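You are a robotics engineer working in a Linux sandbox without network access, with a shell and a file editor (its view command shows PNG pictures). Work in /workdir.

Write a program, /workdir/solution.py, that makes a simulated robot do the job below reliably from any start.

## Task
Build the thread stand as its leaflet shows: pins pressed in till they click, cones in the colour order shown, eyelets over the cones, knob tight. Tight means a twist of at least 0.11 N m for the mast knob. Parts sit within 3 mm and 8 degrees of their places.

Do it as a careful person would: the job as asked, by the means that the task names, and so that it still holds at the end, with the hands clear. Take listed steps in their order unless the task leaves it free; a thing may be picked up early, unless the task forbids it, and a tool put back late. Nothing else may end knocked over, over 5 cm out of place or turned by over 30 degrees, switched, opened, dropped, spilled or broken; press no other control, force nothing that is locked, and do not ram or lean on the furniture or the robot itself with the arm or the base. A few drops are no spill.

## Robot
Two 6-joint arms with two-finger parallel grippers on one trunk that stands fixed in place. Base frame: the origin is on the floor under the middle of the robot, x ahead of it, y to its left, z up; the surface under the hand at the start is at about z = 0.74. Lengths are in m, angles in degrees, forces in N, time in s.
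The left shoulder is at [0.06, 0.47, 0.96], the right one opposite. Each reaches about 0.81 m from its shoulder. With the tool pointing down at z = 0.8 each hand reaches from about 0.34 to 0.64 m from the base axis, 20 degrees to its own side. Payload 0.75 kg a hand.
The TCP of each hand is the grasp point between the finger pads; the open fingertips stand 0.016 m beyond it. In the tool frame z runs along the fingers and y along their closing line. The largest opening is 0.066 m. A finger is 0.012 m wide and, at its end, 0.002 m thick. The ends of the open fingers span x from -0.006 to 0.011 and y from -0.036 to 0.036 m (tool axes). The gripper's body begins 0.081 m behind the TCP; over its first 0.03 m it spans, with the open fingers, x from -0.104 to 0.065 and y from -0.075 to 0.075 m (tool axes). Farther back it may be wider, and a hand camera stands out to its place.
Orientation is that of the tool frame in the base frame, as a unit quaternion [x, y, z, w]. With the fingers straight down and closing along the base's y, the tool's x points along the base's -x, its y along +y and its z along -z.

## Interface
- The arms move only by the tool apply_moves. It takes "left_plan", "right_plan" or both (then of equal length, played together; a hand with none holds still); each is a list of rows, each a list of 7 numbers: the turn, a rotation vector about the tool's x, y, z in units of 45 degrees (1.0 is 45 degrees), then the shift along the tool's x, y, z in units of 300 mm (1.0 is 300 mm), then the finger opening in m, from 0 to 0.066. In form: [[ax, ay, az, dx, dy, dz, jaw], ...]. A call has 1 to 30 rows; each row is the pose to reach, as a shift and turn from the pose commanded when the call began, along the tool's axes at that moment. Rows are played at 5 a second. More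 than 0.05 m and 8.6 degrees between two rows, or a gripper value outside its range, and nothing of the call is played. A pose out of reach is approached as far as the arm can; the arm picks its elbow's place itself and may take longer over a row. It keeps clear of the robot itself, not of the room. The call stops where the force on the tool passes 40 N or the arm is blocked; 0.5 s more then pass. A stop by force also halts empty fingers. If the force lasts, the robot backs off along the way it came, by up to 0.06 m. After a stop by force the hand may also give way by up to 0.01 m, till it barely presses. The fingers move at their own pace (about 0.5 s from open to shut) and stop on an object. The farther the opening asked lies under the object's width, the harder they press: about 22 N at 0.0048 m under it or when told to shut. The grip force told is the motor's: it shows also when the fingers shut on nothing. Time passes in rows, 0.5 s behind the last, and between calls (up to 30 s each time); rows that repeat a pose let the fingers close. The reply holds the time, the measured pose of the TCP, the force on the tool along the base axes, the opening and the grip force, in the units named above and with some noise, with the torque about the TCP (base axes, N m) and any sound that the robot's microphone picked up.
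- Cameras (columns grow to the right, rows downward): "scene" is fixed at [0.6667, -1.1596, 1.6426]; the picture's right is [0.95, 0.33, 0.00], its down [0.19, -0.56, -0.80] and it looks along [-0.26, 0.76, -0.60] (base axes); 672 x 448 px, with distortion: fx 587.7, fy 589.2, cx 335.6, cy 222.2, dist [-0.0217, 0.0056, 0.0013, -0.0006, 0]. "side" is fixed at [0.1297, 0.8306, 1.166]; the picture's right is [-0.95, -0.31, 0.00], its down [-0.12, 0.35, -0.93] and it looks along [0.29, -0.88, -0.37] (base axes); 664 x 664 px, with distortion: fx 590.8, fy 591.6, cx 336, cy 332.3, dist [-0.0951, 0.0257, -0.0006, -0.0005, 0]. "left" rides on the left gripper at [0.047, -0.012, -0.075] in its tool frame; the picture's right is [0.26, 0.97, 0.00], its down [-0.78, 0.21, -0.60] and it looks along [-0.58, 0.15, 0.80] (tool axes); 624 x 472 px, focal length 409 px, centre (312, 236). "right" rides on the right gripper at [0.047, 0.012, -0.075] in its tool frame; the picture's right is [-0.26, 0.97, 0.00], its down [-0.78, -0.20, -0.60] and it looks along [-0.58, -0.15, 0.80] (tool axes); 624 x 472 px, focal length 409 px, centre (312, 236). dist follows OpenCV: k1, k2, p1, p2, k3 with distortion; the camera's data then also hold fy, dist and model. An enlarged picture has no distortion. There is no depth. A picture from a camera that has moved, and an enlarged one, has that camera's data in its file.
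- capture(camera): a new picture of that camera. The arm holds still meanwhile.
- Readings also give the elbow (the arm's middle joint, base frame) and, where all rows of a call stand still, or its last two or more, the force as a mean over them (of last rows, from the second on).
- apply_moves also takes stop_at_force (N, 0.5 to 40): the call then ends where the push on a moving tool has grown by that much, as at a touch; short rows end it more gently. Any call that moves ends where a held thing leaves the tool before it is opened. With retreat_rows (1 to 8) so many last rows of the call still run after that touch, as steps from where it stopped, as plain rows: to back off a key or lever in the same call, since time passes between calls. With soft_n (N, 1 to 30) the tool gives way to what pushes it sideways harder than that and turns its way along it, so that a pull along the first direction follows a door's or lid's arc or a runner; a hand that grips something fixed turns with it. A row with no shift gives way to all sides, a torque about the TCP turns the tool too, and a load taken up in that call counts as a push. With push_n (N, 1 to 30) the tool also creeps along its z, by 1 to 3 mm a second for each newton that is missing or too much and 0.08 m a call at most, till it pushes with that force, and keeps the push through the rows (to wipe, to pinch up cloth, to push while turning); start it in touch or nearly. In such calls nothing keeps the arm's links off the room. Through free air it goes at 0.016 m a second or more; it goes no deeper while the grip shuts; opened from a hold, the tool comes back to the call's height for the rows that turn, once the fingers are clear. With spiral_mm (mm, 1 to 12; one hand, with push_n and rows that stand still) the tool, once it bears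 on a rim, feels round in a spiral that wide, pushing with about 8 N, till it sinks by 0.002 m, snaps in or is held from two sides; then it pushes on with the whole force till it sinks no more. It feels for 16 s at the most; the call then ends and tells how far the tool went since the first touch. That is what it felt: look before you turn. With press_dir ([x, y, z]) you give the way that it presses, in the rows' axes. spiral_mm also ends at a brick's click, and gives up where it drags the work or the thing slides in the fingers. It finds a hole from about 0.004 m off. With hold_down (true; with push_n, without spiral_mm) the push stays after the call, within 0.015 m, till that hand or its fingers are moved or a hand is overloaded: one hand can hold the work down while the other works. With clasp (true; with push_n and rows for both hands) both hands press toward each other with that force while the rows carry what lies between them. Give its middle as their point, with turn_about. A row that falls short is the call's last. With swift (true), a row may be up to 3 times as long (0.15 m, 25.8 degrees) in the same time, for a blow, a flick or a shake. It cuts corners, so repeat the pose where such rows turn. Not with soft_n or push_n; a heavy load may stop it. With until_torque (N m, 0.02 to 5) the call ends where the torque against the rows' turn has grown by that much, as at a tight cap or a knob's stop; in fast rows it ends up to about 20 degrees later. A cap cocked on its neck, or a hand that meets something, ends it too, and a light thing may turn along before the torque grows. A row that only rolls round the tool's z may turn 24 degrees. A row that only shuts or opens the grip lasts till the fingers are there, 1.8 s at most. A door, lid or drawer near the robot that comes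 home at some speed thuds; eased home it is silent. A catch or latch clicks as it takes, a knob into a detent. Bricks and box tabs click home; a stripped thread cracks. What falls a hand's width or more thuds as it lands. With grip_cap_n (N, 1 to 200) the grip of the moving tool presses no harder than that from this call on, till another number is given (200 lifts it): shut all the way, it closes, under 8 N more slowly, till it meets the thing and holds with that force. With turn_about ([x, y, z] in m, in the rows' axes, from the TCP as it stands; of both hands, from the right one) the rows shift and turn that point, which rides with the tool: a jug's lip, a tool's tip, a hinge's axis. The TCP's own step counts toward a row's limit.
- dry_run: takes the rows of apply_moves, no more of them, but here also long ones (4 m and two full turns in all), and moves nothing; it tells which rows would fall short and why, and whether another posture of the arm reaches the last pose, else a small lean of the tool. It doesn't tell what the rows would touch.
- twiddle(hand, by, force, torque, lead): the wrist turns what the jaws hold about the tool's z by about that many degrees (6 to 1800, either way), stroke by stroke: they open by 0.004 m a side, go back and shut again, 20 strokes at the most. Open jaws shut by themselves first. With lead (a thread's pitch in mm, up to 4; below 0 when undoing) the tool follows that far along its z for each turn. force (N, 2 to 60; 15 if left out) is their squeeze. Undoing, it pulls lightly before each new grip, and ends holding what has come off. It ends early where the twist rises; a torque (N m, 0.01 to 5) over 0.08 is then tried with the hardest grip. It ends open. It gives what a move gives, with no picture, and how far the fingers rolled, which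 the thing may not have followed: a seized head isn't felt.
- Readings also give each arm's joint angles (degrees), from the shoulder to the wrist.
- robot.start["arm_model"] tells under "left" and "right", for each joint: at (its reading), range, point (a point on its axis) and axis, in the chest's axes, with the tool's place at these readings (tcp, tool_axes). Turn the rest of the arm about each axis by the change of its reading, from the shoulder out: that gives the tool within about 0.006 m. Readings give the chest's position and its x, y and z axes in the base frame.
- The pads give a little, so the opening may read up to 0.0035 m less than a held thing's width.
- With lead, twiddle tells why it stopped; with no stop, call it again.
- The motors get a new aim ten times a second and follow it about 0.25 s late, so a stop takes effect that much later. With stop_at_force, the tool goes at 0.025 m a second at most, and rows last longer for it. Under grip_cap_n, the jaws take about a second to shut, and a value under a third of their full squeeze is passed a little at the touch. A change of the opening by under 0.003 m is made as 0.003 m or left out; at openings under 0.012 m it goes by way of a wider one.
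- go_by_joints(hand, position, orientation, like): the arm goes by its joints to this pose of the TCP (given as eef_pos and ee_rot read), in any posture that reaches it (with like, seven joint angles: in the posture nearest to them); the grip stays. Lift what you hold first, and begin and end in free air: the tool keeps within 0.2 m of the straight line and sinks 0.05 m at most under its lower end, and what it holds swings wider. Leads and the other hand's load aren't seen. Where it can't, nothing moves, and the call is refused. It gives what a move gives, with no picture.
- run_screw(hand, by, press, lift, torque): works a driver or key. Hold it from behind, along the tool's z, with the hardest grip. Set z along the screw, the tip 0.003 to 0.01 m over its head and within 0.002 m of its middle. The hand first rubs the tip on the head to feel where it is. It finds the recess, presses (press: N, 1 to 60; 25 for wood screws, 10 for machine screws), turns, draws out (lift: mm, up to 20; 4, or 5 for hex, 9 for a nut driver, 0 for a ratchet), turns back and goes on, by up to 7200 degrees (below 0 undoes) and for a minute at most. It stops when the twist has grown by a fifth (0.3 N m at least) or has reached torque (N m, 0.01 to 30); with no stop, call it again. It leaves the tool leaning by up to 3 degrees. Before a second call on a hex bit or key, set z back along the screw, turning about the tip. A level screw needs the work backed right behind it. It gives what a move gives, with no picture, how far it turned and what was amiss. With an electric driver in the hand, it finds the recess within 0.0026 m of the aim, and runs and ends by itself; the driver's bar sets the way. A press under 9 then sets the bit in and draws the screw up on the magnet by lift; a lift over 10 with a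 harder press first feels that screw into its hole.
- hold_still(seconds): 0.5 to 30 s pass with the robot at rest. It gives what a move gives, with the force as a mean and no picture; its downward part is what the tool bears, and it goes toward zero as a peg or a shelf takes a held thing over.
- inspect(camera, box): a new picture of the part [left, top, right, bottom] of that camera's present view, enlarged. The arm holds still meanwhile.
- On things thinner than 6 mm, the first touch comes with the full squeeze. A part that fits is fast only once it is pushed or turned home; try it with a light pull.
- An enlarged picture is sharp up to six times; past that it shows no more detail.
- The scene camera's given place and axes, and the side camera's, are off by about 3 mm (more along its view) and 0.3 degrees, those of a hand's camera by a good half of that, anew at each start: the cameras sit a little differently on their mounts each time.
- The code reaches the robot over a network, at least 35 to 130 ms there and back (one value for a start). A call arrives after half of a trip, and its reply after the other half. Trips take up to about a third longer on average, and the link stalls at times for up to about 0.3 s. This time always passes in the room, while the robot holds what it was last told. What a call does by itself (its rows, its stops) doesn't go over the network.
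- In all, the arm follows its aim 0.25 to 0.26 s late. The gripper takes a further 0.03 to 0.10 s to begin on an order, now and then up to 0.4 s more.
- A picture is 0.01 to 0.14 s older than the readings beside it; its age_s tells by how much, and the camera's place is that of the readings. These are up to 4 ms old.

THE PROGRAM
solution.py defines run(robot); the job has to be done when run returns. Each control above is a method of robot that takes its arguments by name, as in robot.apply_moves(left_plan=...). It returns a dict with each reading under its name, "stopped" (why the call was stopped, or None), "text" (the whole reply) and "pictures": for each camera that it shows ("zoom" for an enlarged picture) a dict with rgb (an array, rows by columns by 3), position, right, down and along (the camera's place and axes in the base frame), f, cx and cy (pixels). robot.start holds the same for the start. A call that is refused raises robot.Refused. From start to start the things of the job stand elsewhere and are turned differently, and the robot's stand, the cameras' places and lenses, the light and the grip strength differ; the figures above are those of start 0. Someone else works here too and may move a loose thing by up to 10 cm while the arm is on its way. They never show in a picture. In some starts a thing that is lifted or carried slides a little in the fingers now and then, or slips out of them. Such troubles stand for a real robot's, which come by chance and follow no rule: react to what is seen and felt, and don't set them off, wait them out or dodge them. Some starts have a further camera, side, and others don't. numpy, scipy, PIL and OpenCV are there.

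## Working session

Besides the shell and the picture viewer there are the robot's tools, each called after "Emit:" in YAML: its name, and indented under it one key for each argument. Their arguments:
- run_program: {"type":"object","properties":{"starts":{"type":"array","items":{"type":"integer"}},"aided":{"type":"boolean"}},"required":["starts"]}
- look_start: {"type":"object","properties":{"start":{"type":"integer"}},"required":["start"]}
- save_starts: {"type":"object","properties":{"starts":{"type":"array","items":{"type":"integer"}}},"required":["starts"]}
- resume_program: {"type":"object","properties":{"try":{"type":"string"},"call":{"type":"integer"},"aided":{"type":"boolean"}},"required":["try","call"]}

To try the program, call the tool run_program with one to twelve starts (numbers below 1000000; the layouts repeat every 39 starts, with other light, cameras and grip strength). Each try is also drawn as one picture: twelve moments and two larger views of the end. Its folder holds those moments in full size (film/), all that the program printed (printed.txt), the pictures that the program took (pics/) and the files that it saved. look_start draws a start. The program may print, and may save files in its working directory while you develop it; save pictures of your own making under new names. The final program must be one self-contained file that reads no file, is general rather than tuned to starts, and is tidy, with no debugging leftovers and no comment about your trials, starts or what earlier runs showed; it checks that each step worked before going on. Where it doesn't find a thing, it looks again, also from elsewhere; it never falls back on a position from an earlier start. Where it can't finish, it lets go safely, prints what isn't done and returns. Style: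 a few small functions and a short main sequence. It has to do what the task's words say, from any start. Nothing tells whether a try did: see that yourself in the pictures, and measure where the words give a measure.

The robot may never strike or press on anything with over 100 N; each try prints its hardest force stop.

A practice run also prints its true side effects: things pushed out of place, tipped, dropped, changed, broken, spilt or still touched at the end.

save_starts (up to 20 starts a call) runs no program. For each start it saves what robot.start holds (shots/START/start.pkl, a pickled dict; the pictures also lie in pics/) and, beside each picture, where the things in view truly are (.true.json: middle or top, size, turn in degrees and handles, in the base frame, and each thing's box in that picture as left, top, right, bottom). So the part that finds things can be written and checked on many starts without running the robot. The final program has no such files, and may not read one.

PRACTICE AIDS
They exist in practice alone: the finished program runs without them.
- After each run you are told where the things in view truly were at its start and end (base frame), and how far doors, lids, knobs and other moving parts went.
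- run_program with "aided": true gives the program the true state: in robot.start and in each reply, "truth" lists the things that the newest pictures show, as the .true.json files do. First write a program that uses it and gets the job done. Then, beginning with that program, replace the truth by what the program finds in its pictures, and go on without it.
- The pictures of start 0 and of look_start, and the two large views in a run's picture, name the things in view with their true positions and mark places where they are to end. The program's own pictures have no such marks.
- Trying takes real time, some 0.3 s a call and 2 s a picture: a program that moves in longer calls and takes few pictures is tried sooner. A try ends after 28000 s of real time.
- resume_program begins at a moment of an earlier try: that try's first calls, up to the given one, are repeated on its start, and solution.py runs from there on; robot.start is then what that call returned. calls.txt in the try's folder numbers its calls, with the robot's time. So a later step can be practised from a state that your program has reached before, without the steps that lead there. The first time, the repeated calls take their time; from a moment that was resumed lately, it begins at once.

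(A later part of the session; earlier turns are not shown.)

```bash
cd /workdir; cat src/c_vision.py
```

```text
# ------------------------------------------------------------------ vision

TONES = np.array([[1, 3, 0], [1, -3, 3], [1, 0, -3]], np.float32) / 3
SIZE_ERROR = .2 * MM


def camera_pose(picture):
    pose = shift(picture['position'])
    pose[:3, :3] = Rotation.from_matrix(np.transpose([picture[k] for k in ('right', 'down', 'along')])).as_matrix()
    return pose


class Thing:
    """A part whose pose is estimated: in the room, on another thing or in a hand."""

    def __init__(self, cell, name, shape):
        self.cell, self.belief, self.name, self.shape = cell, cell.belief, name, shape
        self.slots, self.origin, self.parent = cell.belief.add(np.zeros(6)), shift(-Z), None
        self.seat, self.placed = None, False
        cell.things.append(self)

    def suppose(self, pose, sigmas, parent=None):
        """Starts afresh from a pose that may be off by so many mm and degrees along its parent's axes."""
        self.origin, self.parent = (inv(parent.pose()) @ pose if parent else pose), parent
        self.belief.fade(self.slots, np.repeat([MM, DEG], 3) * sigmas)

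    def loosen(self, sigmas):
        """Allows for a move by so many mm and degrees since the thing was last seen."""
        self.belief.cov[self.slots, self.slots] += (np.repeat([MM, DEG], 3) * sigmas) ** 2

    @property
    def known(self):
        return self.origin[2, 3] > -1

    @property
    def squash(self):
        """The share of its width that a felt pad keeps between the fingers."""
        return min((self.parent.gap + .4 * MM) / .0574, 1) if self.shape is PAD and isinstance(self.parent, Arm) else 1

    def ancestry(self):
        """The places in the belief on which the pose depends."""
        return np.r_[self.slots, self.parent.ancestry()] if self.parent else self.slots

    def local(self, x=None):
        pivot = FINGERTIP if isinstance(self.parent, Arm) else self.origin[:3, 3]
        return shift(pivot) @ twist((self.belief.x if x is None else x)[self.slots]) @ shift(-pivot) @ self.origin

    def pose(self, x=None):
        return self.parent.pose(x) @ self.local(x) if self.parent else self.local(x)

    def point(self, at=(0, 0, 0)):
        return carry(self.pose(), np.array([at]) * MM)[0]

    def distance(self, points):
        return self.shape.distance(carry(inv(self.pose()), np.atleast_2d(points)))


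class View:
    """A picture of a hand camera."""

    def __init__(self, arm, picture):
        self.arm, self.rgb = arm, picture['rgb']
        self.image = cv2.GaussianBlur(self.rgb.astype(np.float32), (0, 0), .8)
        self.f, self.centre = picture['f'], np.array([picture['cx'], picture['cy']]) - .5
        self.size = np.array(self.rgb.shape[1::-1])
        self.q, self.gap = solve(arm.read_root, camera_pose(picture) @ inv(arm.read_mount)), arm.gap
        self.other_hand = body(arm.other, arm.other.joints(), arm.other.gap, loaded=False)
        self.mask_fingers()

    def mask_fingers(self):
        self.clear = np.ones(self.rgb.shape[:2], np.uint8)
        for side, part in product((-1, 1), (FINGER, CARRIAGE)):
            corners = self.pixels(carry(inv(self.arm.mount()), (part + Y * self.gap / 2) * [1, side, 1]))
            cv2.fillConvexPoly(self.clear, cv2.convexHull(np.clip(corners, -2e4, 2e4).astype(np.int32)), 0)
        self.clear = cv2.erode(self.clear, np.ones((3, 3), np.uint8), iterations=int(self.f / 100))

    def camera(self, x=None):
        return self.arm.pose(x, self.q) @ self.arm.mount(x)

    def pixels(self, points):
        return points[..., :2] / np.maximum(points[..., 2:], 2 * MM) * self.f + self.centre

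    def enlarged(self, point, half):
        """A new picture of the part that reaches so far round a point."""
        at = carry(inv(self.camera()), point[None])[0]
        size = self.size * np.clip(2 * half * self.f / abs(at[2]) / self.size[1], 1 / 6, .99)
        corner = np.clip(self.pixels(at) - size / 2, 0, self.size - size - .01)
        return self.arm.snap([*corner, *(corner + size)])

    def sample(self, image, uv):
        flat = uv.astype(np.float32).reshape(-1, max(uv.shape[-2], 1), 2)
        values = cv2.remap(image, flat, None, cv2.INTER_LINEAR) if flat.size else np.zeros(0)
        return values.reshape(uv.shape[:-1] + image.shape[2:])

    def tones(self, uv):
        """Lightness and two hues at these pixels, against those of the table."""
        return np.log(self.sample(self.image, uv) + 6) @ TONES - self.arm.table_tone

    @cached_property
    def streaks(self):
        """How clearly something thin stands out at each pixel; negative at known things and at the blocks' rims."""
        cell, grey, disc = self.arm.cell, np.log(self.image.mean(-1) + 6), np.ones((13, 13), np.uint8)
        thin = cv2.morphologyEx(grey, cv2.MORPH_CLOSE, disc) - cv2.morphologyEx(grey, cv2.MORPH_OPEN, disc)
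        (uv, spots), known = self.on_level(TABLE), 1 - self.clear
        taken = ~in_sight(cell, self.camera()[:3, 3], spots, self.other_hand, [cell.base, cell.rack])
        for block, share in product([cell.base, cell.rack], (0, 1, 2)):
            level = block.shape.bulk[0, 2]
            spots = self.on_level(TABLE + share * level)[1] * (X + Y) + (TABLE + level) * Z
            taken |= (np.abs(block.distance(spots)) < 4 * MM) | (cell.rest.distance(spots) < .04)
        known[uv[taken, 1], uv[taken, 0]] = 1
        return np.where(cv2.dilate(known, disc[:7, :7]), np.float32(-1), np.clip(thin / .2 - .3, 0, 1))

    def on_level(self, z):
        """A grid of the picture's clear pixels, and where their rays meet a level."""
        camera, uv = self.camera(), np.argwhere(self.clear[::4, ::4])[:, ::-1] * 4
        rays = (uv - self.centre) / self.f @ camera[:3, :2].T + camera[:3, 2]
        return uv, camera[:3, 3] + rays * (z - camera[2, 3]) / np.minimum(rays[:, 2:], -.01)

    def shows(self, points, but=()):
        """Which points, in the camera's frame, are in the picture with nothing known before them."""
        uv, camera = self.pixels(points), self.camera()
        seen = (self.sample(self.clear, uv) > 0) & ((uv > 3) & (uv < self.size - 4)).all(1)
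        seen[seen] = in_sight(self.arm.cell, camera[:3, 3], carry(camera, points[seen]), self.other_hand, but)
        return seen

    def count(self, thing):
        return len(self.edges(thing, inv(self.camera()) @ thing.pose())[0])

    def edges(self, thing, pose):
        """A thing's edge points in view: in its own frame, in pixels, their normals and their tints."""
        place, along, outward, tint = thing.shape.outline(inv(pose)[:3, 3])
        place = place * [1, thing.squash, 1]
        uv, ahead, outside = (self.pixels(carry(pose, place + 1e-4 * step)) for step in (0, along, outward))
        normal = unit(ahead - uv) @ [[0, 1], [-1, 0]]
        normal *= np.sign(((outside - uv) * normal).sum(1))[:, None]
        seen = np.flatnonzero(((uv > 0) & (uv < self.size)).all(1))
        seen = seen[::len(seen) // 300 + 1]
        seen = seen[self.shows(carry(pose, place[seen]), [thing])]
        return place[seen], uv[seen], normal[seen], tint[seen]


def in_sight(cell, eye, points, balls, but=()):
    """Which points an eye sees past some balls and the known things."""
    rays, centres = unit(points - eye), balls[0] - eye
    along = np.clip(rays @ centres.T, 0, norm(points - eye, axis=1)[:, None])
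    seen = ((centres ** 2).sum(1) - 2 * along * (rays @ centres.T) + along ** 2 > (1.15 * balls[1]) ** 2).all(1)
    for thing in cell.parts:
        if thing not in but and thing.known and seen.any():
            back = inv(thing.pose())
            seen[seen] = ~thing.shape.hides(carry(back, eye[None])[0], carry(back, points[seen]))
    return seen


def tones_on(views, thing, groups):
    """The tones of groups of points on a thing, as the pictures show them."""
    tones = np.ma.masked_all((len(views), groups.size // 3, 3))
    for view, tone in zip(views, tones):
        points = carry(inv(view.camera()) @ thing.pose(), groups.reshape(-1, 3))
        seen = view.shows(points, [thing])
        tone[seen] = view.tones(view.pixels(points[seen]))
    return np.ma.median(tones.reshape(-1, *groups.shape), (0, 2)).filled(np.nan)


def contrast(change, tint):
    return np.where(tint.any(-1), (change * tint).sum(-1), norm(change, axis=-1) / 3 ** .5)


def rough_fit(view, thing, pose, root):
    """Tries poses over the likely range; returns the best, in standard deviations, and the step in pixels."""
    place, uv, normal, tint = (a[::len(a) // 150 + 1] for a in view.edges(thing, pose))
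    moves = slopes(lambda w: view.pixels(carry(pose @ twist(root @ w), place)), np.zeros(6))
    _, spans, ways = np.linalg.svd((moves * normal[..., None]).sum(1), full_matrices=False)
    spans = 3.5 * spans[:4] / np.sqrt(len(uv) / 2)
    step = next(s for s in 1.5 * 1.15 ** np.arange(60) if np.prod(2 * np.round(spans / s) + 1) < 12000)
    trials = np.array(list(product(*(np.arange(-round(s / step), round(s / step) + 1) * step * 3.5 / s for s in spans))))
    trials = trials[norm(trials, axis=1) < 4] @ ways[:4]
    image = cv2.GaussianBlur(view.image, (0, 0), .45 * step)
    at = uv + (moves @ trials.T).transpose(2, 0, 1)
    strength = contrast(view.sample(image, at + .8 * step * normal) - view.sample(image, at - .8 * step * normal), tint)
    score = (np.tanh(strength / 12) * view.sample(view.clear, at)).mean(1) - .004 * (trials ** 2).sum(1)
    return trials[score.argmax()], step


def nearest_edges(view, uv, normal, tint, reach):
    """For each point, how far along its normal the picture's edge lies, and how sure that is."""
    steps = np.arange(-reach - 1, reach + 2)[:, None]
    profile = sum(view.sample(view.image, (uv + k * normal @ [[0, 1], [-1, 0]])[:, None] + steps * normal[:, None])
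                  for k in (-1, 0, 1)) / 3
    strength = contrast((profile[:, 2:] - profile[:, :-2]) / 2, tint[:, None])
    best = np.clip((strength * np.exp(-.7 * (steps[1:-1, 0] / reach) ** 2)).argmax(1), 1, 2 * reach - 1)
    a, b, c = (strength[np.arange(len(uv)), best + k] for k in (-1, 0, 1))
    offset = best - reach + np.clip((a - c) / 2 / np.minimum(a - 2 * b + c, -1e-6), -1, 1)
    return offset, np.clip((b - 1) / 3, 0, 1) * (b >= np.maximum(a, c))


def align(view, thing, pose, spread):
    """Fits a thing to a picture: the change of its pose, its new covariance and the share of edges met."""
    root = np.linalg.cholesky(spread)
    if len(view.edges(thing, pose)[0]) < 12:
        return None, None, 0
    w, step = rough_fit(view, thing, pose, root)
    slack = np.hypot(.5, .12 * MM * view.f / norm(pose[:3, 3]))
    for reach in np.ceil(np.geomspace(max(2.5 * step, 4 * slack), 4 * slack, 5)).astype(int):
        place, uv, normal, tint = view.edges(thing, pose @ twist(root @ w))
        if len(uv) < 12:
            return None, None, 0
        miss, sure = nearest_edges(view, uv, normal, tint, reach)
        rates = slopes(lambda v: (view.pixels(carry(pose @ twist(root @ v), place)) * normal).sum(1), w)
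        for scale in (1, .5, .3):
            weight = sure / (1 + (miss / (scale * reach)) ** 2) ** 2 / slack ** 2 * min(1, 60 / len(uv))
            certainty = rates.T @ (rates * weight[:, None]) + np.eye(6)
            change = np.linalg.solve(certainty, rates.T @ (weight * miss) - w)
            w, miss = w + change, miss - rates @ change
    met = sure * (np.abs(miss) < 3 * slack)
    TRACE(view, uv + normal * (rates @ change)[:, None], met, w)  # dev
    return root @ w, root @ inv(certainty) @ root.T, met.mean() * (norm(w) < 6)


def measure(view, thing, least=.45):
    """Corrects the belief by how a thing shows in a picture; gives the share of its edges met, if enough."""
    slots = np.union1d(view.arm.ancestry(), thing.ancestry())
    pose, jacobian, spread = thing.belief.predict(lambda x: inv(view.camera(x)) @ thing.pose(x), slots)
    zoom = np.r_[inv(pose)[:3, 3], 0 * Z] * SIZE_ERROR / max(thing.shape.girth, .012)
    spread += np.outer(zoom, zoom)
    change, after, share = align(view, thing, pose, spread)
    NOTE(thing, share, change, after, least)  # dev
    if share >= least:
        thing.belief.correct(jacobian, spread, change, after)
    return share * (share >= least)


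def calibrate(arm, views):
    """Finds how a camera sits on its hand, from where it shows the open fingers, and how it shows the table."""
    view, fingers = copy(views[0]), SimpleNamespace(shape=open_fingers(), squash=1)
    view.image, view.shows = np.max([v.image for v in views], 0), lambda points, _: points[:, 2] > 0
    view.clear = np.ones_like(view.clear)
    pose, jacobian, spread = arm.belief.predict(lambda x: inv(arm.mount(x)), arm.mount_slots)
    change, after, share = align(view, fingers, pose, spread)
    fingers.name = 'fingers'; NOTE(fingers, share, change, after, .6)  # dev
    if share > .6:
        arm.belief.correct(jacobian, spread, change, after + np.diag(np.repeat([.4 * MM, .1 * DEG], 3) ** 2))
    tones = []
    for view in views:
        view.mask_fingers()
        uv, spots = view.on_level(TABLE)
        tones.append(view.tones(uv)[(np.abs(spots[:, :2] - [.44, 0]) < [.15, .55]).all(1)])
    arm.table_tone = np.median(np.concatenate(tones), 0)


def probes(shape, rest, level, random):
    """Points inside a resting thing, on the level around it and in its holes."""
    cloud = random.uniform(shape.edges[:, 0].min(0), shape.edges[:, 0].max(0), (3000, 3))
    inside = carry(rest, cloud[shape.distance(cloud) < -2 * MM])
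    cloud = random.uniform(-1, 1, (60000, 3)) * (shape.span + .02) * (X + Y)
    gap = np.min([shape.distance(carry(inv(rest), cloud + Z * z)) for z in (4 * MM, 20 * MM)], 0)
    holes = carry(rest, shape.holes) if len(shape.holes) == 7 and rest[2, 2] > .9 else np.zeros((0, 3))
    return np.r_[inside[:24], cloud[np.argsort(np.abs(gap - 5 * MM - .1 * shape.span))[:21]], holes] + level * Z


def likeness(view, shape, ground, points, spots):
    """How well a picture bears out that a thing rests at each spot (x, y, turn), and how much of it it would show."""
    back, marks = inv(view.camera()), np.zeros((2, len(spots)))
    places = spots * (X + Y) + TABLE * Z
    near = view.sample(view.clear, view.pixels(carry(back, places[:, None] + shape.span * around(5)))).any(1)
    near |= view.sample(view.clear, view.pixels(carry(back, places + points[-1, 2] * Z))) > 0
    if near.any():
        poses = (back @ shift(places[near]) @ spin(2, spots[near, 2])).astype(np.float32)
        uv = view.pixels(carry(poses, points.astype(np.float32)))
        seen, found = view.sample(view.clear, uv), view.tones(uv)
        lights = np.sort(np.where(seen[:, 24:45], found[:, 24:45, 0], 9), 1)
        found[..., 0] -= lights[np.arange(len(uv)), seen[:, 24:45].sum(1) // 2, None]
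        body = np.exp(-(((found[:, :24] - shape.paint) / ([.35, .08, .08] + .25 * np.abs(shape.paint))) ** 2).sum(-1))
        ring = np.exp(-(((found[:, 24:45] - ground.paint * (Y + Z)) / [.35, .07, .07]) ** 2).sum(-1))
        if shape in (PIN, MAST):
            streaks = view.sample(view.streaks, uv)
            seen, body, ring = seen * (streaks >= 0), streaks[:, :24], (1 - streaks[:, 24:45]) ** 2
        hole = np.clip(1.5 * (np.sort(found[:, 45:-1, 0])[:, 1] - found[:, -1, 0]), .15, 1) if len(points) > 45 else 1
        shown = seen[:, :24].mean(1) * np.sqrt(seen[:, 24:45].mean(1)) * seen[:, 45:].all(1)
        marks[:, near] = (body * seen[:, :24]).mean(1) * np.sqrt((ring * seen[:, 24:45]).mean(1)) * hole * (shown > 0), shown
    return marks


def sightings(cell, views, shape, middle, reach, tilt=0, ground=TABLETOP):
    """Poses, likeliest first, at which a thing of this shape may rest on some ground within reach of a point."""
    def score(spots):
        borne_out, shown = sum(likeness(view, shape, ground, points, spots) for view in views)
        return borne_out / (shown + .5)

    rest, level = shape.resting(tilt), 2 * ground.bulk[0, 2]
    points, pool = probes(shape, rest, level, cell.random), np.zeros((1, 3))
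    for view in views:
        spots = view.on_level(TABLE + points[-1, 2])[1]
        spots[:, 2] = cell.random.uniform(-np.pi, np.pi, len(spots))
        spots = np.r_[spots[(np.abs(spots[:, :2] - middle[:2]) < reach).all(1)], pool[:1]]
        pool = np.r_[pool, spots[np.argsort(-likeness(view, shape, ground, points, spots)[0])[:200]]]
    spots = apart(pool, score(pool), .1 * shape.span + 2 * MM)[:80]
    for size in np.geomspace(.15 * shape.span, MM, 8):
        steps = cell.random.normal(0, size, (12, len(spots), 3)) * [1, 1, 1 / shape.span]
        trials = spots + steps * (np.arange(12) > 0)[:, None, None]
        scores = score(trials.reshape(-1, 3)).reshape(12, -1)
        spots = trials[scores.argmax(0), np.arange(len(spots))]
    spots = apart(spots, scores.max(0), .02)
    SIGHT(np.c_[score(spots), spots] if len(spots) else [])  # dev
    return [shift([x, y, TABLE + level]) @ spin(2, turn) @ rest for x, y, turn in spots]


def apart(spots, scores, distance):
    """The spots that score, best first, without those near a better one."""
    spots = spots[np.argsort(-scores)[:(scores > .03).sum()]]
    return spots[~np.tril(cdist(spots[:, :2], spots[:, :2]) < distance, -1).any(1)]
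```

```bash
cd /workdir; cat src/d_arm.py src/e_plan.py
```

```text
# -------------------------------------------------------------------- arms

STIFFNESS = np.array([43, 380, 380, 76, 100, 10.4])
FRICTION = np.array([.26, .2, .48, .14, .13, .35]) * DEG
DRIFT = np.full(6, .04 * DEG)


def fill(low, high, radius):
    """Balls (x, y, z, radius) that fill a box given in mm."""
    rows = [np.linspace(a + radius, b - radius, int(np.ceil((b - a - 2 * radius) / (1.5 * radius))) + 1)
            for a, b in zip(low, high)]
    return np.array([[*p, radius] for p in product(*rows)]) * MM


FINGER_BALLS = np.r_[np.array([[3.7 - .08 * d + x * (3 + .15 * d), 1.3 + .29 * d, 16 - d, 1.6 + .2 * d] for x in (-1, 0, 1)
                               for d in (1.5, 5, 10, 16, 24, 34, 46, 58)]) * MM, fill((-26, 2, -74), (24, 48, -48), 13)]
HAND_BALLS = np.r_[fill((-30, -77, -96), (30, 77, -68), 14), fill((-38, -36, -235), (34, 36, -90), 36),
                   fill((-116, -27, -131), (-36, 27, -85), 16), fill((40, -24, -92), (66, 24, -68), 11)]


class Arm:
    """One arm. Its joint angles are the true ones as far as they are known, unless called readings."""

    def __init__(self, cell, side):
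        robot, belief = cell.robot, cell.belief
        self.cell, self.robot, self.belief, self.side = cell, robot, belief, side
        self.shoulder, self.read_root = SHOULDERS[side], shift(SHOULDERS[side])
        self.signs = np.array([1, 1, 1, 1, 1, 1] if side == 'right' else [-1, 1, 1, -1, 1, -1])
        self.offset_slots, self.drift_slots = belief.add(np.full(6, 1.5 * DEG)), belief.add(DRIFT)
        self.flex_slots = belief.add(np.array([0, .05, .15, .2, .3, .2]) * DEG)
        self.mount_slots = belief.add(np.repeat([2 * MM, .2 * DEG], 3))
        self.root_slots = belief.add([0, 3 * MM, 4 * MM, .25 * DEG, .25 * DEG, 0])
        self.jaw, self.clicked, self.table_tone = OPEN, False, np.zeros(3)
        self.take(robot.start)
        self.read_mount = inv(self.read_pose) @ camera_pose(robot.start['pictures'][side])
        self.aim, self.doubt = self.reading - self.sag(self.reading), np.full(6, 30.)

    def take(self, reply):
        self.reply, self.gap = reply, reply[self.side + '_finger_gap']
        self.read_pose = shift(reply[self.side + '_eef_pos'])
        self.read_pose[:3, :3] = Rotation.from_quat(reply[self.side + '_ee_rot']).as_matrix()
        q = np.delete(reply[self.side + '_joint angles'], 2) * DEG * self.signs
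        poses = chain(self.read_root, q)
        self.reading = q + np.linalg.pinv(levers(poses, poses[-1][:3, 3])) @ (self.read_pose - poses[-1])[:3, 3]
        self.clicked |= 'snap' in str(reply.get('heard'))
        self.force = np.array(reply.get(self.side + '_mean force', reply[self.side + '_contact_force']))  # dev

    @property
    def held(self):
        return next((thing for thing in self.cell.parts if thing.parent is self), None)

    def ancestry(self):
        return np.arange(self.offset_slots[0], self.root_slots[-1] + 1)

    def error(self, q, x=None):
        x = self.belief.x if x is None else x
        return x[self.offset_slots] + x[self.drift_slots] + x[self.flex_slots] * weight_torques(q)

    def joints(self, x=None, reading=None):
        reading = self.reading if reading is None else reading
        return reading + self.error(reading, x)

    def root(self, x=None):
        return self.read_root @ twist((self.belief.x if x is None else x)[self.root_slots])

    def mount(self, x=None):
        return self.read_mount @ twist((self.belief.x if x is None else x)[self.mount_slots])

    def pose(self, x=None, reading=None):
        return chain(self.root(x), self.joints(x, reading))[-1]

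    def sag(self, q):
        return weight_torques(q) / STIFFNESS

    def friction(self, q):
        return FRICTION + np.abs(self.sag(q)) * [0, .43, 0, 0, 0, 0]

    def send(self, aims, **options):
        """Plays the motors' aims as rows; tells whether nothing stopped them."""
        for first in range(0, len(aims), 30):
            part = aims[first:first + 30]
            steps = untwist(inv(chain(self.read_root, self.aim)[-1]) @ chain(self.read_root, part)[-1])
            rows = np.c_[steps[:, 3:] / (45 * DEG), steps[:, :3] / .3, np.full(len(part), self.jaw)]
            before, self.aim = self.reading, part[-1].copy()
            self.take(self.robot.apply_moves(**{self.side + '_plan': rows.tolist()}, **options))
            self.belief.fade(self.drift_slots, DRIFT, np.exp(-norm(self.reading - before) / .4))
            self.doubt += .15 + 8 * norm(self.reading - before)
            if stopped := self.reply['stopped']:
                self.aim, self.doubt = self.reading.copy(), np.full(6, 30.)
                SHOW(self, 'STOPPED')  # dev
            if (thing := self.held) and ('left the tool' in str(stopped) or self.gap < .6 * HANDLING[thing.shape].width):
                thing.suppose(thing.pose(), 0)
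                raise Trouble(f'the {thing.name} slipped out')
            if stopped:
                return False
        return True

    def follow(self, *legs, push=0 * Z, free=True, **options):
        """Moves along legs of (joint angles, pace), making up for sag and friction, pushing with a force."""
        aims, start = [self.aim], self.reading
        for path, pace in legs:
            wanted = np.vstack([start, path - self.error(path - self.error(path))])
            wanted = in_rows(wanted, pace)
            ways = np.tanh(np.diff(wanted, axis=0) / (.015 * DEG))
            aims += [*(wanted[1:] - self.sag(wanted[1:]) + ways * self.friction(wanted[1:]))]
            aims, start = aims + aims[-1:] * (pace > .1), wanted[-1]
        poses = chain(self.read_root, start)
        aims = np.array(aims) + np.outer(np.arange(len(aims)) > 0, push @ levers(poses, poses[-1][:3, 3]) / STIFFNESS)
        arrived = self.send(in_rows(aims, 1.15, thin=False)[1:], **options)
        LAG(self, wanted, ways, arrived and free)  # dev
        if arrived and free:
            self.learn(ways[-1], pace < .1)
        return arrived

    def learn(self, ways, slow):
        """Corrects where the motors are thought to aim by where the joints came to rest."""
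        lag, friction = self.reading - self.sag(self.reading) - self.aim, self.friction(self.reading)
        dragged = (np.abs(ways) > .9) & slow
        surprise = np.where(dragged, lag + ways * friction, lag - np.clip(lag, -1.3 * friction, 1.3 * friction))
        gain = self.doubt / (self.doubt + 1)
        self.aim, self.doubt = self.aim + gain * surprise, np.where(dragged, gain, self.doubt)

    def line(self, goal, start=None):
        """Joint angles along the straight way to a tool pose."""
        start = self.pose() if start is None else start
        step = untwist(inv(start) @ goal)
        count = int(max(norm(step[:3]) / .01, norm(step[3:]) / (3 * DEG))) + 1
        return solve(self.root(), np.array([start @ twist(step * (k + 1) / count) for k in range(count)]))

    def slide(self, goal, pace=.6, **options):
        return self.follow((self.line(goal), pace), **options)

    def settle(self, goal, within, at=0 * Z, tries=4, legs=()):
        """Eases down to a pose, all joints on the move, until a point of the tool is near its place or rests on something."""
        q, above = solve(self.root(), np.array([goal, shift(5 * MM * Z) @ goal]))
        run_up = above - np.where(q - above > -.02 * DEG, .35, -.35) * DEG
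        miss = 0 * Z
        for _ in range(tries):
            self.follow(*legs, (run_up, .6), (np.linspace(run_up, q, 2)[1:], .075))
            before, miss, legs = miss, carry(goal - self.pose(), at[None])[0], ()
            SHOW(self, 'settle', goal)  # dev
            if norm(miss[:2]) < within[0] and abs(miss[2]) < within[1] or max(before[2], miss[2]) < -8 * MM:
                break
        if norm(miss) > .012:
            raise Trouble(f'the {self.side} hand does not get to its place')

    def grip(self, opening, **options):
        self.jaw = float(np.clip(opening, 0, OPEN))
        return self.send(np.array([self.aim]), **options)

    def snap(self, box=None):
        if box is None:
            return View(self, self.robot.capture(camera=self.side)['pictures'][self.side])
        return View(self, self.robot.inspect(camera=self.side, box=[float(v) for v in box])['pictures']['zoom'])


def in_rows(path, pace, thin=True):
    """Spreads a path of joint angles into steps that one row may take."""
    tools = chain(np.eye(4), path)[-1]
    steps = untwist(inv(tools[:-1]) @ tools[1:])
    sizes = np.maximum.reduce([norm(steps[:, :3], axis=1) / .04, norm(steps[:, 3:], axis=1) / (7 * DEG),
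                               np.abs(np.diff(path, axis=0)).max(1) / (7 * DEG)]) / pace + 1e-9
    marks = np.r_[0, np.cumsum(sizes if thin else np.ceil(sizes))]
    at = np.linspace(0, marks[-1], int(np.ceil(marks[-1])) + 1)
    return np.stack([np.interp(at, marks, column) for column in path.T], -1)


# ---------------------------------------------------------------- planning

FOREARM_BALLS = np.array([[0, 0, z, .04] for z in np.arange(0, .31, .05)])
ROOM, SELF_GUARD = .025, .018
TRAVEL = np.array([.55, .55, .4, .2, .25, .15])


def balls_of(thing):
    """Balls that fill a held thing, in the tool's frame."""
    balls = np.concatenate([fill((c - h) / MM, (c + h) / MM, np.clip(h.min() / MM, 4, 14)) for c, h in
                            ((row[:3], np.maximum(row[3:6] + row[6] * (X + Y), 4 * MM)) for row in thing.shape.bulk)])
    balls = balls[thing.shape.distance(balls[:, :3]) < -.25 * balls[:, 3]]
    return np.c_[carry(thing.local(), balls[:, :3]), balls[:, 3]]


def body(arm, q, opening, loaded=True):
    """Centres and radii of balls that fill the forearm and hand, with what it holds."""
    fingers = [(FINGER_BALLS + [0, opening / 2, 0, 0]) * [1, side, 1, 1] for side in (-1, 1)]
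    hand = np.concatenate([HAND_BALLS, *fingers] + ([balls_of(arm.held)] if arm.held and loaded else []))
    poses = chain(arm.root(), q)
    return (np.concatenate([carry(poses[-1], hand[:, :3]), carry(poses[2], FOREARM_BALLS[:, :3])], -2),
            np.r_[hand[:, 3], FOREARM_BALLS[:, 3]])


def gaps(arm, q, opening, skip=(), loaded=True):
    """How far each ball of the arm stays from all that is known, up to a limit, and the balls' radii."""
    centres, sizes = body(arm, q, opening, loaded)
    radii = np.broadcast_to(sizes, centres.shape[:-1])
    as_read = body(arm, q - arm.error(q), opening, loaded)[0]
    gap = np.minimum(np.minimum(centres[..., 2] - TABLE, PLATFORM.distance(as_read) - SELF_GUARD) - radii, 2 * ROOM)
    for thing in arm.cell.things:
        if thing.parent is not arm and thing not in skip:
            pose = thing.pose()
            near = ((centres - pose[:3, 3]) ** 2).sum(-1) < (thing.shape.span + radii + 2 * ROOM) ** 2
            gap[near] = np.minimum(gap[near], thing.shape.distance(carry(inv(pose), centres[near])) - radii[near])
    others, widths = body(arm.other, arm.other.joints(), arm.other.gap, loaded=False)
    near = (np.abs(centres - (others.max(0) + others.min(0)) / 2) < np.ptp(others, axis=0) / 2 + .12).all(-1)
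    gap[near] = np.minimum(gap[near], (cdist(centres[near], others) - widths).min(1) - radii[near])
    return gap, sizes


def clearance(arm, q):
    return gaps(arm, q, max(arm.gap, arm.jaw))[0].min(-1)


def waypoints(arm, ends, count):
    """Random postures that lie between two others, but higher and nearer to the shoulder."""
    random = arm.cell.random
    blend = np.clip(random.uniform(-.5, 1.5, (count, 1)), 0, 1)
    offsets = random.uniform((-.25, -.1, 0), (.03, .2, .3), (count, 3)) * random.uniform(.15, 1, (count, 1))
    tools = shift(offsets * np.sign(arm.shoulder)) @ chain(arm.root(), ends[0] + blend * (ends[1] - ends[0]))[-1]
    q = solve(arm.root(), tools)
    return q[reachable(q)]


def shortest_path(nodes, free):
    """The nodes on a short way from the first to the second over free links, if there is one."""
    lengths = cdist(nodes, nodes)
    links = lengths * (lengths <= np.sort(lengths)[:, :14].max(1)[:, None])
    while (before := dijkstra(links, directed=False, indices=1, return_predecessors=True)[1])[0] >= 0:
        path = [0]
        while path[-1] != 1 and free(path[-1], before[path[-1]]):
            path.append(before[path[-1]])
        if path[-1] == 1:
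            return path
        links[path[-1], before[path[-1]]] = links[before[path[-1]], path[-1]] = 0


def route(arm, goal, room=ROOM, count=300):
    """Legs of a way to a goal on which nothing is touched."""
    @cache
    def free(a, b):
        q = np.linspace(nodes[a], nodes[b], int(norm((nodes[a] - nodes[b]) * TRAVEL) / .012) + 4)
        needed = np.minimum((end_room - 3 * MM + 200 * room ** 2 * cdist(q * TRAVEL, ends * TRAVEL)).min(1), room)
        return all((clearance(arm, q[k::3]) > needed[k::3]).all() for k in range(3))

    nodes = ends = np.array([arm.joints(), goal])
    end_room, legs = clearance(arm, ends), []
    if end_room[1] < -3 * MM or not reachable(goal):
        raise Trouble(f'the {arm.side} arm cannot get there')
    if free(0, 1):
        return [(np.linspace(*ends, 12)[1:], 1.)]
    spots = waypoints(arm, ends, count)
    nodes = np.r_[ends, spots[clearance(arm, spots) > room]]
    if not (path := shortest_path(nodes * TRAVEL, free)):
        if room < .01:
            raise Trouble(f'no free way for the {arm.side} arm')
        return route(arm, goal, .6 * room, count + 100)
    while path[1:]:
        last = next(k for k in range(len(path) - 1, 0, -1) if free(path[0], path[k]))
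        legs, path = legs + [(np.linspace(nodes[path[0]], nodes[path[last]], 12)[1:], 1.)], path[last:]
    return legs


def go(arm, tool):
    if not arm.follow(*route(arm, solve(arm.root(), tool))):
        raise Trouble(f'the {arm.side} arm was stopped on its way')
```

```bash
cd /workdir; cat src/f_cell.py src/g_grasp.py
```

```text
# -------------------------------------------------------------------- cell

class Cell:
    """The two arms and all that is known of the things before them."""

    def __init__(self, robot):
        self.robot, self.belief, self.things, self.random = robot, Belief(), [], np.random.default_rng(0)
        self.arms = left, right = Arm(self, 'left'), Arm(self, 'right')
        left.other, right.other = right, left
        self.base, self.rack = Thing(self, 'base', BASE), Thing(self, 'rack', RACK)
        self.leaflet, self.mast = Thing(self, 'leaflet', LEAFLET), Thing(self, 'mast', MAST)
        self.pins, self.pads, self.holders = ([Thing(self, name, shape) for _ in HOLES] for name, shape in
                                              [('pin', PIN), ('felt pad', PAD), ('cone holder', HOLDER)])
        self.cones = [Thing(self, f'{colour} cone', shape) for colour, shape in CONES.items()]
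        self.bobbin, self.bar = Thing(self, 'bobbin', BOBBIN), Thing(self, 'guide bar', BAR)
        self.knob = Thing(self, 'knob', KNOB)
        self.parts, self.rest = list(self.things), Thing(self, 'the rest', UNSEEN)
        self.loose = self.parts[3:]
        self.rest.suppose(shift(TABLE * Z), 0)

    def room(self, points, but):
        """How far these points lie from all other things that are known."""
        return np.min([thing.distance(points) for thing in self.parts if thing is not but], 0)

    def vacant(self, points, but):
        """The room that there is on the table under these points."""
        return self.room(points * (X + Y) + (TABLE + 5 * MM) * Z, but)


def is_itself(thing, views):
    """Whether a thing, as it is thought to lie, isn't mistaken for another of its form."""
    if thing in thing.cell.cones:
        core = (np.linspace(25, 85, 7)[:, None, None] * Z + around(4) * 8).reshape(1, -1, 3) * MM
        return norm((tones_on(views, thing, core)[0] - thing.shape.paint)[1:]) < .25
    twins = [other for other in thing.cell.parts if other.shape is thing.shape and other is not thing]
    return all(twin.distance(thing.point(thing.shape.middle)) > 0 for twin in twins)


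def adopt(thing, views, poses, sigmas, least=.5, parent=None):
    """Takes for a thing the pose that the pictures bear out best; tells whether any is good enough."""
    belief, outcomes = thing.belief, [(.15, thing.origin, thing.parent, thing.belief.x, thing.belief.cov)]
    for pose in poses:
        belief.x, belief.cov = outcomes[0][3].copy(), outcomes[0][4].copy()
        thing.suppose(pose, sigmas, parent)
        counts = np.array([view.count(thing) for view in views])
        order = np.argsort(-counts * thing.cell.random.uniform(.6, 1, len(views)))[:(counts > .4 * counts.max()).sum()]
        shares = np.array([measure(views[k], thing, least) for k in order])
        if is_itself(thing, views):
            outcomes.append(((np.maximum(shares, .25) - least).sum(), thing.origin, parent, belief.x, belief.cov))
    best = max(outcomes, key=lambda outcome: outcome[0])
    ADOPT(thing, outcomes)  # dev
    _, thing.origin, thing.parent, belief.x, belief.cov = best
    return best is not outcomes[0]


def seek(things, views, middle, reach):
    """Finds like things that stand on the table within reach of a point."""
    cell, shape = things[0].cell, things[0].shape
    poses, slack = sightings(cell, views, shape, middle, reach), 4 + 70 * shape.span * (not shape.round)
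    for thing in things:
        poses = [pose for pose in poses if cell.vacant(pose[None, :3, 3], thing) > 5 * MM]
        tried = poses[:4] + [pose @ spin(2, np.pi) for pose in poses[:2] if not shape.round]
        adopt(thing, views, tried, (slack, slack, .2, .05, .05, 5 * (not shape.round)))


def seek_block(thing, views, near, reach):
    """Finds the base or the rack within reach of a pose, facing the same way as that."""
    flip = shift(2 * thing.shape.bulk[0, 0] * X) @ spin(2, np.pi)
    poses = sightings(thing.cell, views, thing.shape, near[:3, 3], reach)[:5]
    poses = [pose if pose[:3, 0] @ near[:3, 0] > 0 else pose @ flip for pose in poses]
    return adopt(thing, views, poses, (25, 25, .2, .02, .02, 4), .6)


# ------------------------------------------------------------------ survey

OUTLOOKS = [(.44, 60, -15, -50), (.5, 30, 5, 50), (.37, 60, -15, 25), (.3, 50, -15, 25), (.44, 30, -5, -50),
            (.22, 40, -15, -25), (.44, -20, -15, 50), (.3, -10, -5, 25), (.22, 0, -15, 0)]


def outlook(arm, reach, azimuth, tilt, turn):
    inward = -np.sign(arm.shoulder[1]) * DEG
    return pointing((shift(arm.shoulder) @ spin(2, azimuth * inward) @ [reach, 0, .11, 1])[:3],
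                    (azimuth + turn) * inward, tilt * DEG)


def park(arm):
    tool = outlook(arm, *OUTLOOKS[-1])
    if norm(tool - arm.pose()) > .1:
        go(arm, tool)


def park_both(first):
    with suppress(Trouble):
        park(first)
    park(first.other)
    park(first)


def look_round(arm, variety):
    """Pictures from high over an arm's half of the table."""
    views = []
    for spot in OUTLOOKS:
        with suppress(Trouble):
            go(arm, outlook(arm, *(spot + variety * arm.cell.random.uniform(-1, 1, 4) * [.03, 8, 5, 25])))
            views.append(arm.snap())
    return views


def find_leaflet(cell, views):
    poses = [cell.base.pose() @ shift([x, y, .005]) @ spin(1, 30 * DEG) for x in (.12, .16) for y in (-.09, -.03, .03, .09)]
    return adopt(cell.leaflet, views, poses, (15, 20, 1, .1, .3, 4))


def find_rods(cell, views):
    """Finds the mast at one end of the rack, and so the pins beside it."""
    ends = [cell.rack.pose() @ spin(2, turn) for turn in (0, np.pi)]
    if not adopt(cell.mast, views, [end @ shift([0, -.1, .004]) for end in ends], (1, 1, .3, .5, .5, 1.5), .35, cell.rack):
        return False
    end = min(ends, key=lambda end: (inv(end) @ cell.mast.pose())[1, 3])
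    for k, pin in enumerate(cell.pins):
        pin.suppose(end @ shift([0, .1 - .05 * k, .004]), (.7, .7, .3, .7, .7, 0), cell.rack)
    for rod in cell.pins + [cell.mast]:
        rod.seat = Seat(cell.rack, 0 * Z, 29.5, turned=rod.local())
    return True


def recognise(cell, views, reach):
    """Looks in the pictures for all that is not yet known; gives the names of what is still missing."""
    if not (cell.base.known or seek_block(cell.base, views, shift(.47 * X), (.2, .25))):
        return ['base']
    if not cell.leaflet.known:
        find_leaflet(cell, views)
    for kind in [cell.holders, [cell.bar], [cell.rack], *([cone] for cone in cell.cones), cell.pads, [cell.knob], [cell.bobbin]]:
        if unknown := [thing for thing in kind if not thing.known]:
            seek(unknown, views, cell.base.point((30, 0, 0)), reach)
    if cell.rack.known and not cell.mast.known:
        find_rods(cell, views)
    return [thing.name for thing in cell.things if not thing.known]


def survey(cell):
    park(cell.arms[1])
    views = []
    for variety in (0, 1, 1):
        for arm in cell.arms:
            views += look_round(arm, variety)
            if not variety:
                calibrate(arm, [view for view in views if view.arm is arm])
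        if not (missing := recognise(cell, views, (.3, .6)) and recognise(cell, views, (.36, .78))):
            cell.rest.shape = SURROUNDINGS
            cell.rest.suppose(cell.base.pose(), 0)
            return views
        print('missing', missing)  # dev
    raise Trouble('not found: ' + ', '.join(missing))


# ------------------------------------------------------------------ grasps

def grips(at, tilts, anchor=FINGERTIP, azimuth=0, cost=0):
    """Tool poses in a part's frame that bring a point of the fingers to a point given in mm, and their costs."""
    return [(pointing(np.array(at) * MM, azimuth * DEG, tilt * DEG) @ shift(4 * MM * X * (tilt < 0) - anchor),
             cost + 3 * (tilt < 0)) for tilt in tilts]


def handling(width, force, likeness, tilts, *choices):
    """A part's width in mm, its squeeze in N, the turn that leaves it the same, the tilts at which it rests, its grips."""
    poses, costs = map(np.array, zip(*sum(choices, [])))
    turns = spin(2, np.arange(0, 360, likeness) * DEG)
    return SimpleNamespace(width=width * MM, force=force, turns=turns, tilts=tilts, grips=poses, costs=costs)


LOW_TILTS, LIFT = (12, 24, 33, 41, 48, -32), .045
HANDLING = {
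    PIN: handling(8, 200, 12, [90, 73, 0], grips((0, 0, 52), (28, 37, 46, 55), FINGER_PAD), grips((0, 0, 64), (62, 70), cost=.5)),
    PAD: handling(58, 5, 8, [0], grips((0, 0, 4.4), LOW_TILTS), grips((0, 0, 4.4), [54], cost=2)),
    HOLDER: handling(39, 15, 8, [0, 97.6, 180], grips((0, 0, 22), LOW_TILTS, FINGER_PAD),
                     grips((0, 0, 24), (52, 58), cost=.5), grips((0, 0, 20), (70, 85, -110, -128), FINGER_PAD, cost=3)),
    BOBBIN: handling(21, 12, 4, [0, 90], grips((0, 0, 4.4), (*LOW_TILTS, 37)), grips((0, 0, 4.4), (55, 90), cost=3)),
    MAST: handling(12, 200, 90, [90], grips((0, 0, 140), (28, 37, 46, 55), FINGER_PAD),
                   grips((0, 0, 110), (62, 70), cost=.5)),
    BAR: handling(18, 200, 360, [0], *(grips((0, y, 4.6), tilts, azimuth=azimuth, cost=(y / 45) ** 2 + extra)
                                       for y in (0, -24, 24, -66, 66, -95, 95) for azimuth in (90, -90)
                                       for tilts, extra in [(LOW_TILTS, 0), ([54], 1)])),
    KNOB: handling(24, 15, 4, [0, 90], grips((0, 0, 6.5), LOW_TILTS), grips((0, 0, 8), (55, 90), cost=3)),
    **dict.fromkeys(CONES.values(), handling(45, 15, 12, [0, 94.5], grips((0, 0, 86), (*LOW_TILTS, 56), FINGER_PAD),
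                                             grips((0, 0, 62), (50, 65, 85, -110), FINGER_PAD, cost=3)))}
HANDLING[PIN].turns = np.r_[HANDLING[PIN].turns, shift(.103 * Z) @ spin(0, np.pi) @ HANDLING[PIN].turns]


# Ways into a seat's mouth, as steps of height in mm, lean in degrees and offset in mm.
STRAIGHT = [(3, 0, 0)]
DRAWN_IN = [(3, 0, 1.5), (-2, 0, 1.5), (-4, 0, -4)]
CORNER_FIRST = [(3, 12, 5), (-4, 12, 5), (-5, 12, -5), (-7, 0, -3)]


class Seat:
    """A place for a part on a parent thing. In mm: where, over what depth they mate and how far above it's let go."""

    def __init__(self, parent, at, depth=0, drop=0, play=3, way=STRAIGHT, turned=np.eye(4), clicks=False):
        self.parent, self.local = parent, shift(np.array(at) * MM) @ turned
        self.depth, self.drop, self.play, self.clicks = depth * MM, drop * MM, play * MM, clicks
        self.way, self.lean = way, way[0][1]

    def pose(self, height=0.):
        return shift(height * Z) @ self.parent.pose() @ self.local

    def approach(self, arm, height, lean=0, offset=0):
        """A pose over the seat, set off away from the arm, or along the diagonal on which a square part leans."""
        pose = self.pose(height)
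        way = unit(X + Y * np.sign(arm.shoulder) if self.lean else (pose[:3, 3] - arm.shoulder) * (X + Y))
        return pose @ twist(np.r_[offset * MM * way, lean * DEG * np.cross(way, Z)])


Way = namedtuple('Way', 'cost thing arm grip seat')


def opening(thing, spare):
    return min(HANDLING[thing.shape].width + spare, OPEN)


def lift(thing):
    """How far a thing has to be lifted to come free."""
    return max(LIFT, (thing.seat.pose(thing.seat.depth + .015) - thing.pose())[2, 3] if thing.seat else 0)


def rate(arm, thing, pose, rise, holds=None, spare=.016, skip=()):
    """What it costs to hold a thing at a pose, by grip and turn; infinite where the arm can't come, lift and leave."""
    ways = HANDLING[thing.shape]
    holds = ways.grips if holds is None else holds
    tools = pose @ ways.turns @ holds[:, None]
    stops = np.stack([shift(k * rise * Z) @ tools for k in (0, .5, 1)] + [tools @ shift(-k * Z) for k in (.025, .05)], 2)
    q = solve(arm.root(), stops)
    margins = np.minimum(q - LOWEST, HIGHEST - q).min(2)
    costs = np.exp(-np.maximum(margins, 0) / (8 * DEG)) @ [1, 1, 2, 1, 1, 1] + .25 * q[:, :, 0, 3] ** 2 + .3 * tools[..., 2, 2]
    fine = (margins > 1.5 * DEG).all(-1) & (np.ptp(q, axis=2).max(-1) < 45 * DEG) & (tools[..., 2, 2] < -.2)
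    if fine.any():
        gap, radii = gaps(arm, q[fine], opening(thing, spare), skip, loaded=False)
        costs[fine] += .03 * (np.maximum(1 - gap / np.minimum(3 * radii, .018), 0) ** 2).sum((1, 2))
        fine[fine] = (gap > np.minimum(.3 * radii - .5 * MM, 3 * MM)).all((1, 2))
    return np.where(fine, costs + .3, np.inf)


def rate_seat(arm, thing, seat, holds=None):
    costs = rate(arm, thing, seat.pose(seat.drop), seat.depth - seat.drop + .015, holds, .006, [thing])
    if seat.lean:
        costs += rate(arm, thing, seat.approach(arm, seat.depth, seat.lean), .015, holds, 0, [thing]) / 3
    return costs


def free_spots(thing, rest, count):
    """Some seats on the table before the base, with room round a thing that rests there."""
    cell = thing.cell
    seats = [Seat(cell.rest, (x, y, 0), turned=rest) for x in (-100, -140, -180) for y in range(-200, 201, 40)]
    outlines = carry(np.array([seat.pose() for seat in seats]), thing.shape.edges[::7, 0])
    on_table = carry(inv(cell.rest.pose()), outlines)[..., 0].min(1) > -.225
    room = np.minimum(cell.vacant(outlines, thing).min(1), .04) * on_table
    merit = room - .05 * np.abs(outlines[..., 1].mean(1)) + cell.random.uniform(0, .004, len(seats))
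    return [seats[k] for k in np.argsort(-merit)[:count] if room[k] > .015]


def relays(thing):
    """Places where a thing may be left for the other hand or for another grip."""
    cell, shape = thing.cell, thing.shape
    if shape is PIN:
        seats = [Seat(cell.base, at - 13 * Z, 13, 2, 1.5, DRAWN_IN) for at in HOLES]
        return [seat for seat in seats if min(norm(pin.point() - seat.pose()[:3, 3]) for pin in cell.pins) > .02]
    rests = [spin(2, turn * DEG) @ shape.resting(tilt) for tilt in HANDLING[shape].tilts[:1 + (thing.pose()[2, 2] < .7)]
             for turn in range(0, 360, 360 if shape.round and not tilt else 45)]
    return [seat for rest in rests for seat in free_spots(thing, rest, 10 if len(rests) == 1 else 3)]


def options(thing, seat, onward=0):
    """Ways to bring a thing to a seat."""
    for arm in thing.cell.arms:
        if thing.parent is arm:
            yield Way(rate_seat(arm, thing, seat, inv(thing.local())[None]).min() + onward, thing, arm, None, seat)
        elif not (arm.held or arm.other.held):
            costs = rate_seat(arm, thing, seat).min(1) + onward
            if np.isfinite(costs).any():
                costs += rate(arm, thing, thing.pose(), lift(thing)).min(1) + HANDLING[thing.shape].costs
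            yield Way(costs.min(), thing, arm, costs.argmin(), seat)


def cheapest(ways):
    return min((way for way in ways if np.isfinite(way.cost)), key=lambda way: way.cost, default=None)


def aside(thing):
    """The easiest way to bring a thing to a relay, if there is one."""
    return cheapest(way for seat in relays(thing) for way in options(thing, seat))


def toward(things, goal):
    """The best way to bring one of these things to the goal, or to a relay on the way there, if there is one."""
    ways, cell = [way for thing in things for way in options(thing, goal)], goal.parent.cell
    if all(way.cost > 4 for way in ways):
        last = [rate_seat(arm, things[0], goal).min(1) for arm in cell.arms]
        thing = min(things, key=lambda thing: norm(thing.point() - cell.base.point((-100, 0, 0))))
        for seat in relays(thing) if np.isfinite(last).any() else []:
            onward = min((rate_seat(arm, thing, seat).min(1) + cost).min() for arm, cost in zip(cell.arms, last))
            ways += options(thing, seat, min(onward, 50) + 3)
    return cheapest(ways)


def plan(things, goal):
    """The next move toward a goal: that of one of these things, or of a neighbour that stands in their way."""
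    if way := toward(things, goal):
        return way
    cell, ends = goal.parent.cell, [things[0].point(), goal.pose()[:3, 3]]
    others = [other for other in cell.loose if not other.placed and other not in things]
    for other in sorted(others, key=lambda other: other.distance(ends).min())[:5]:
        cell.things.remove(other)
        without = toward(things, goal)
        cell.things.append(other)
        if without and (way := aside(other)):
            return way
    raise Trouble(f'no way to bring the {things[0].name} to its place')
```

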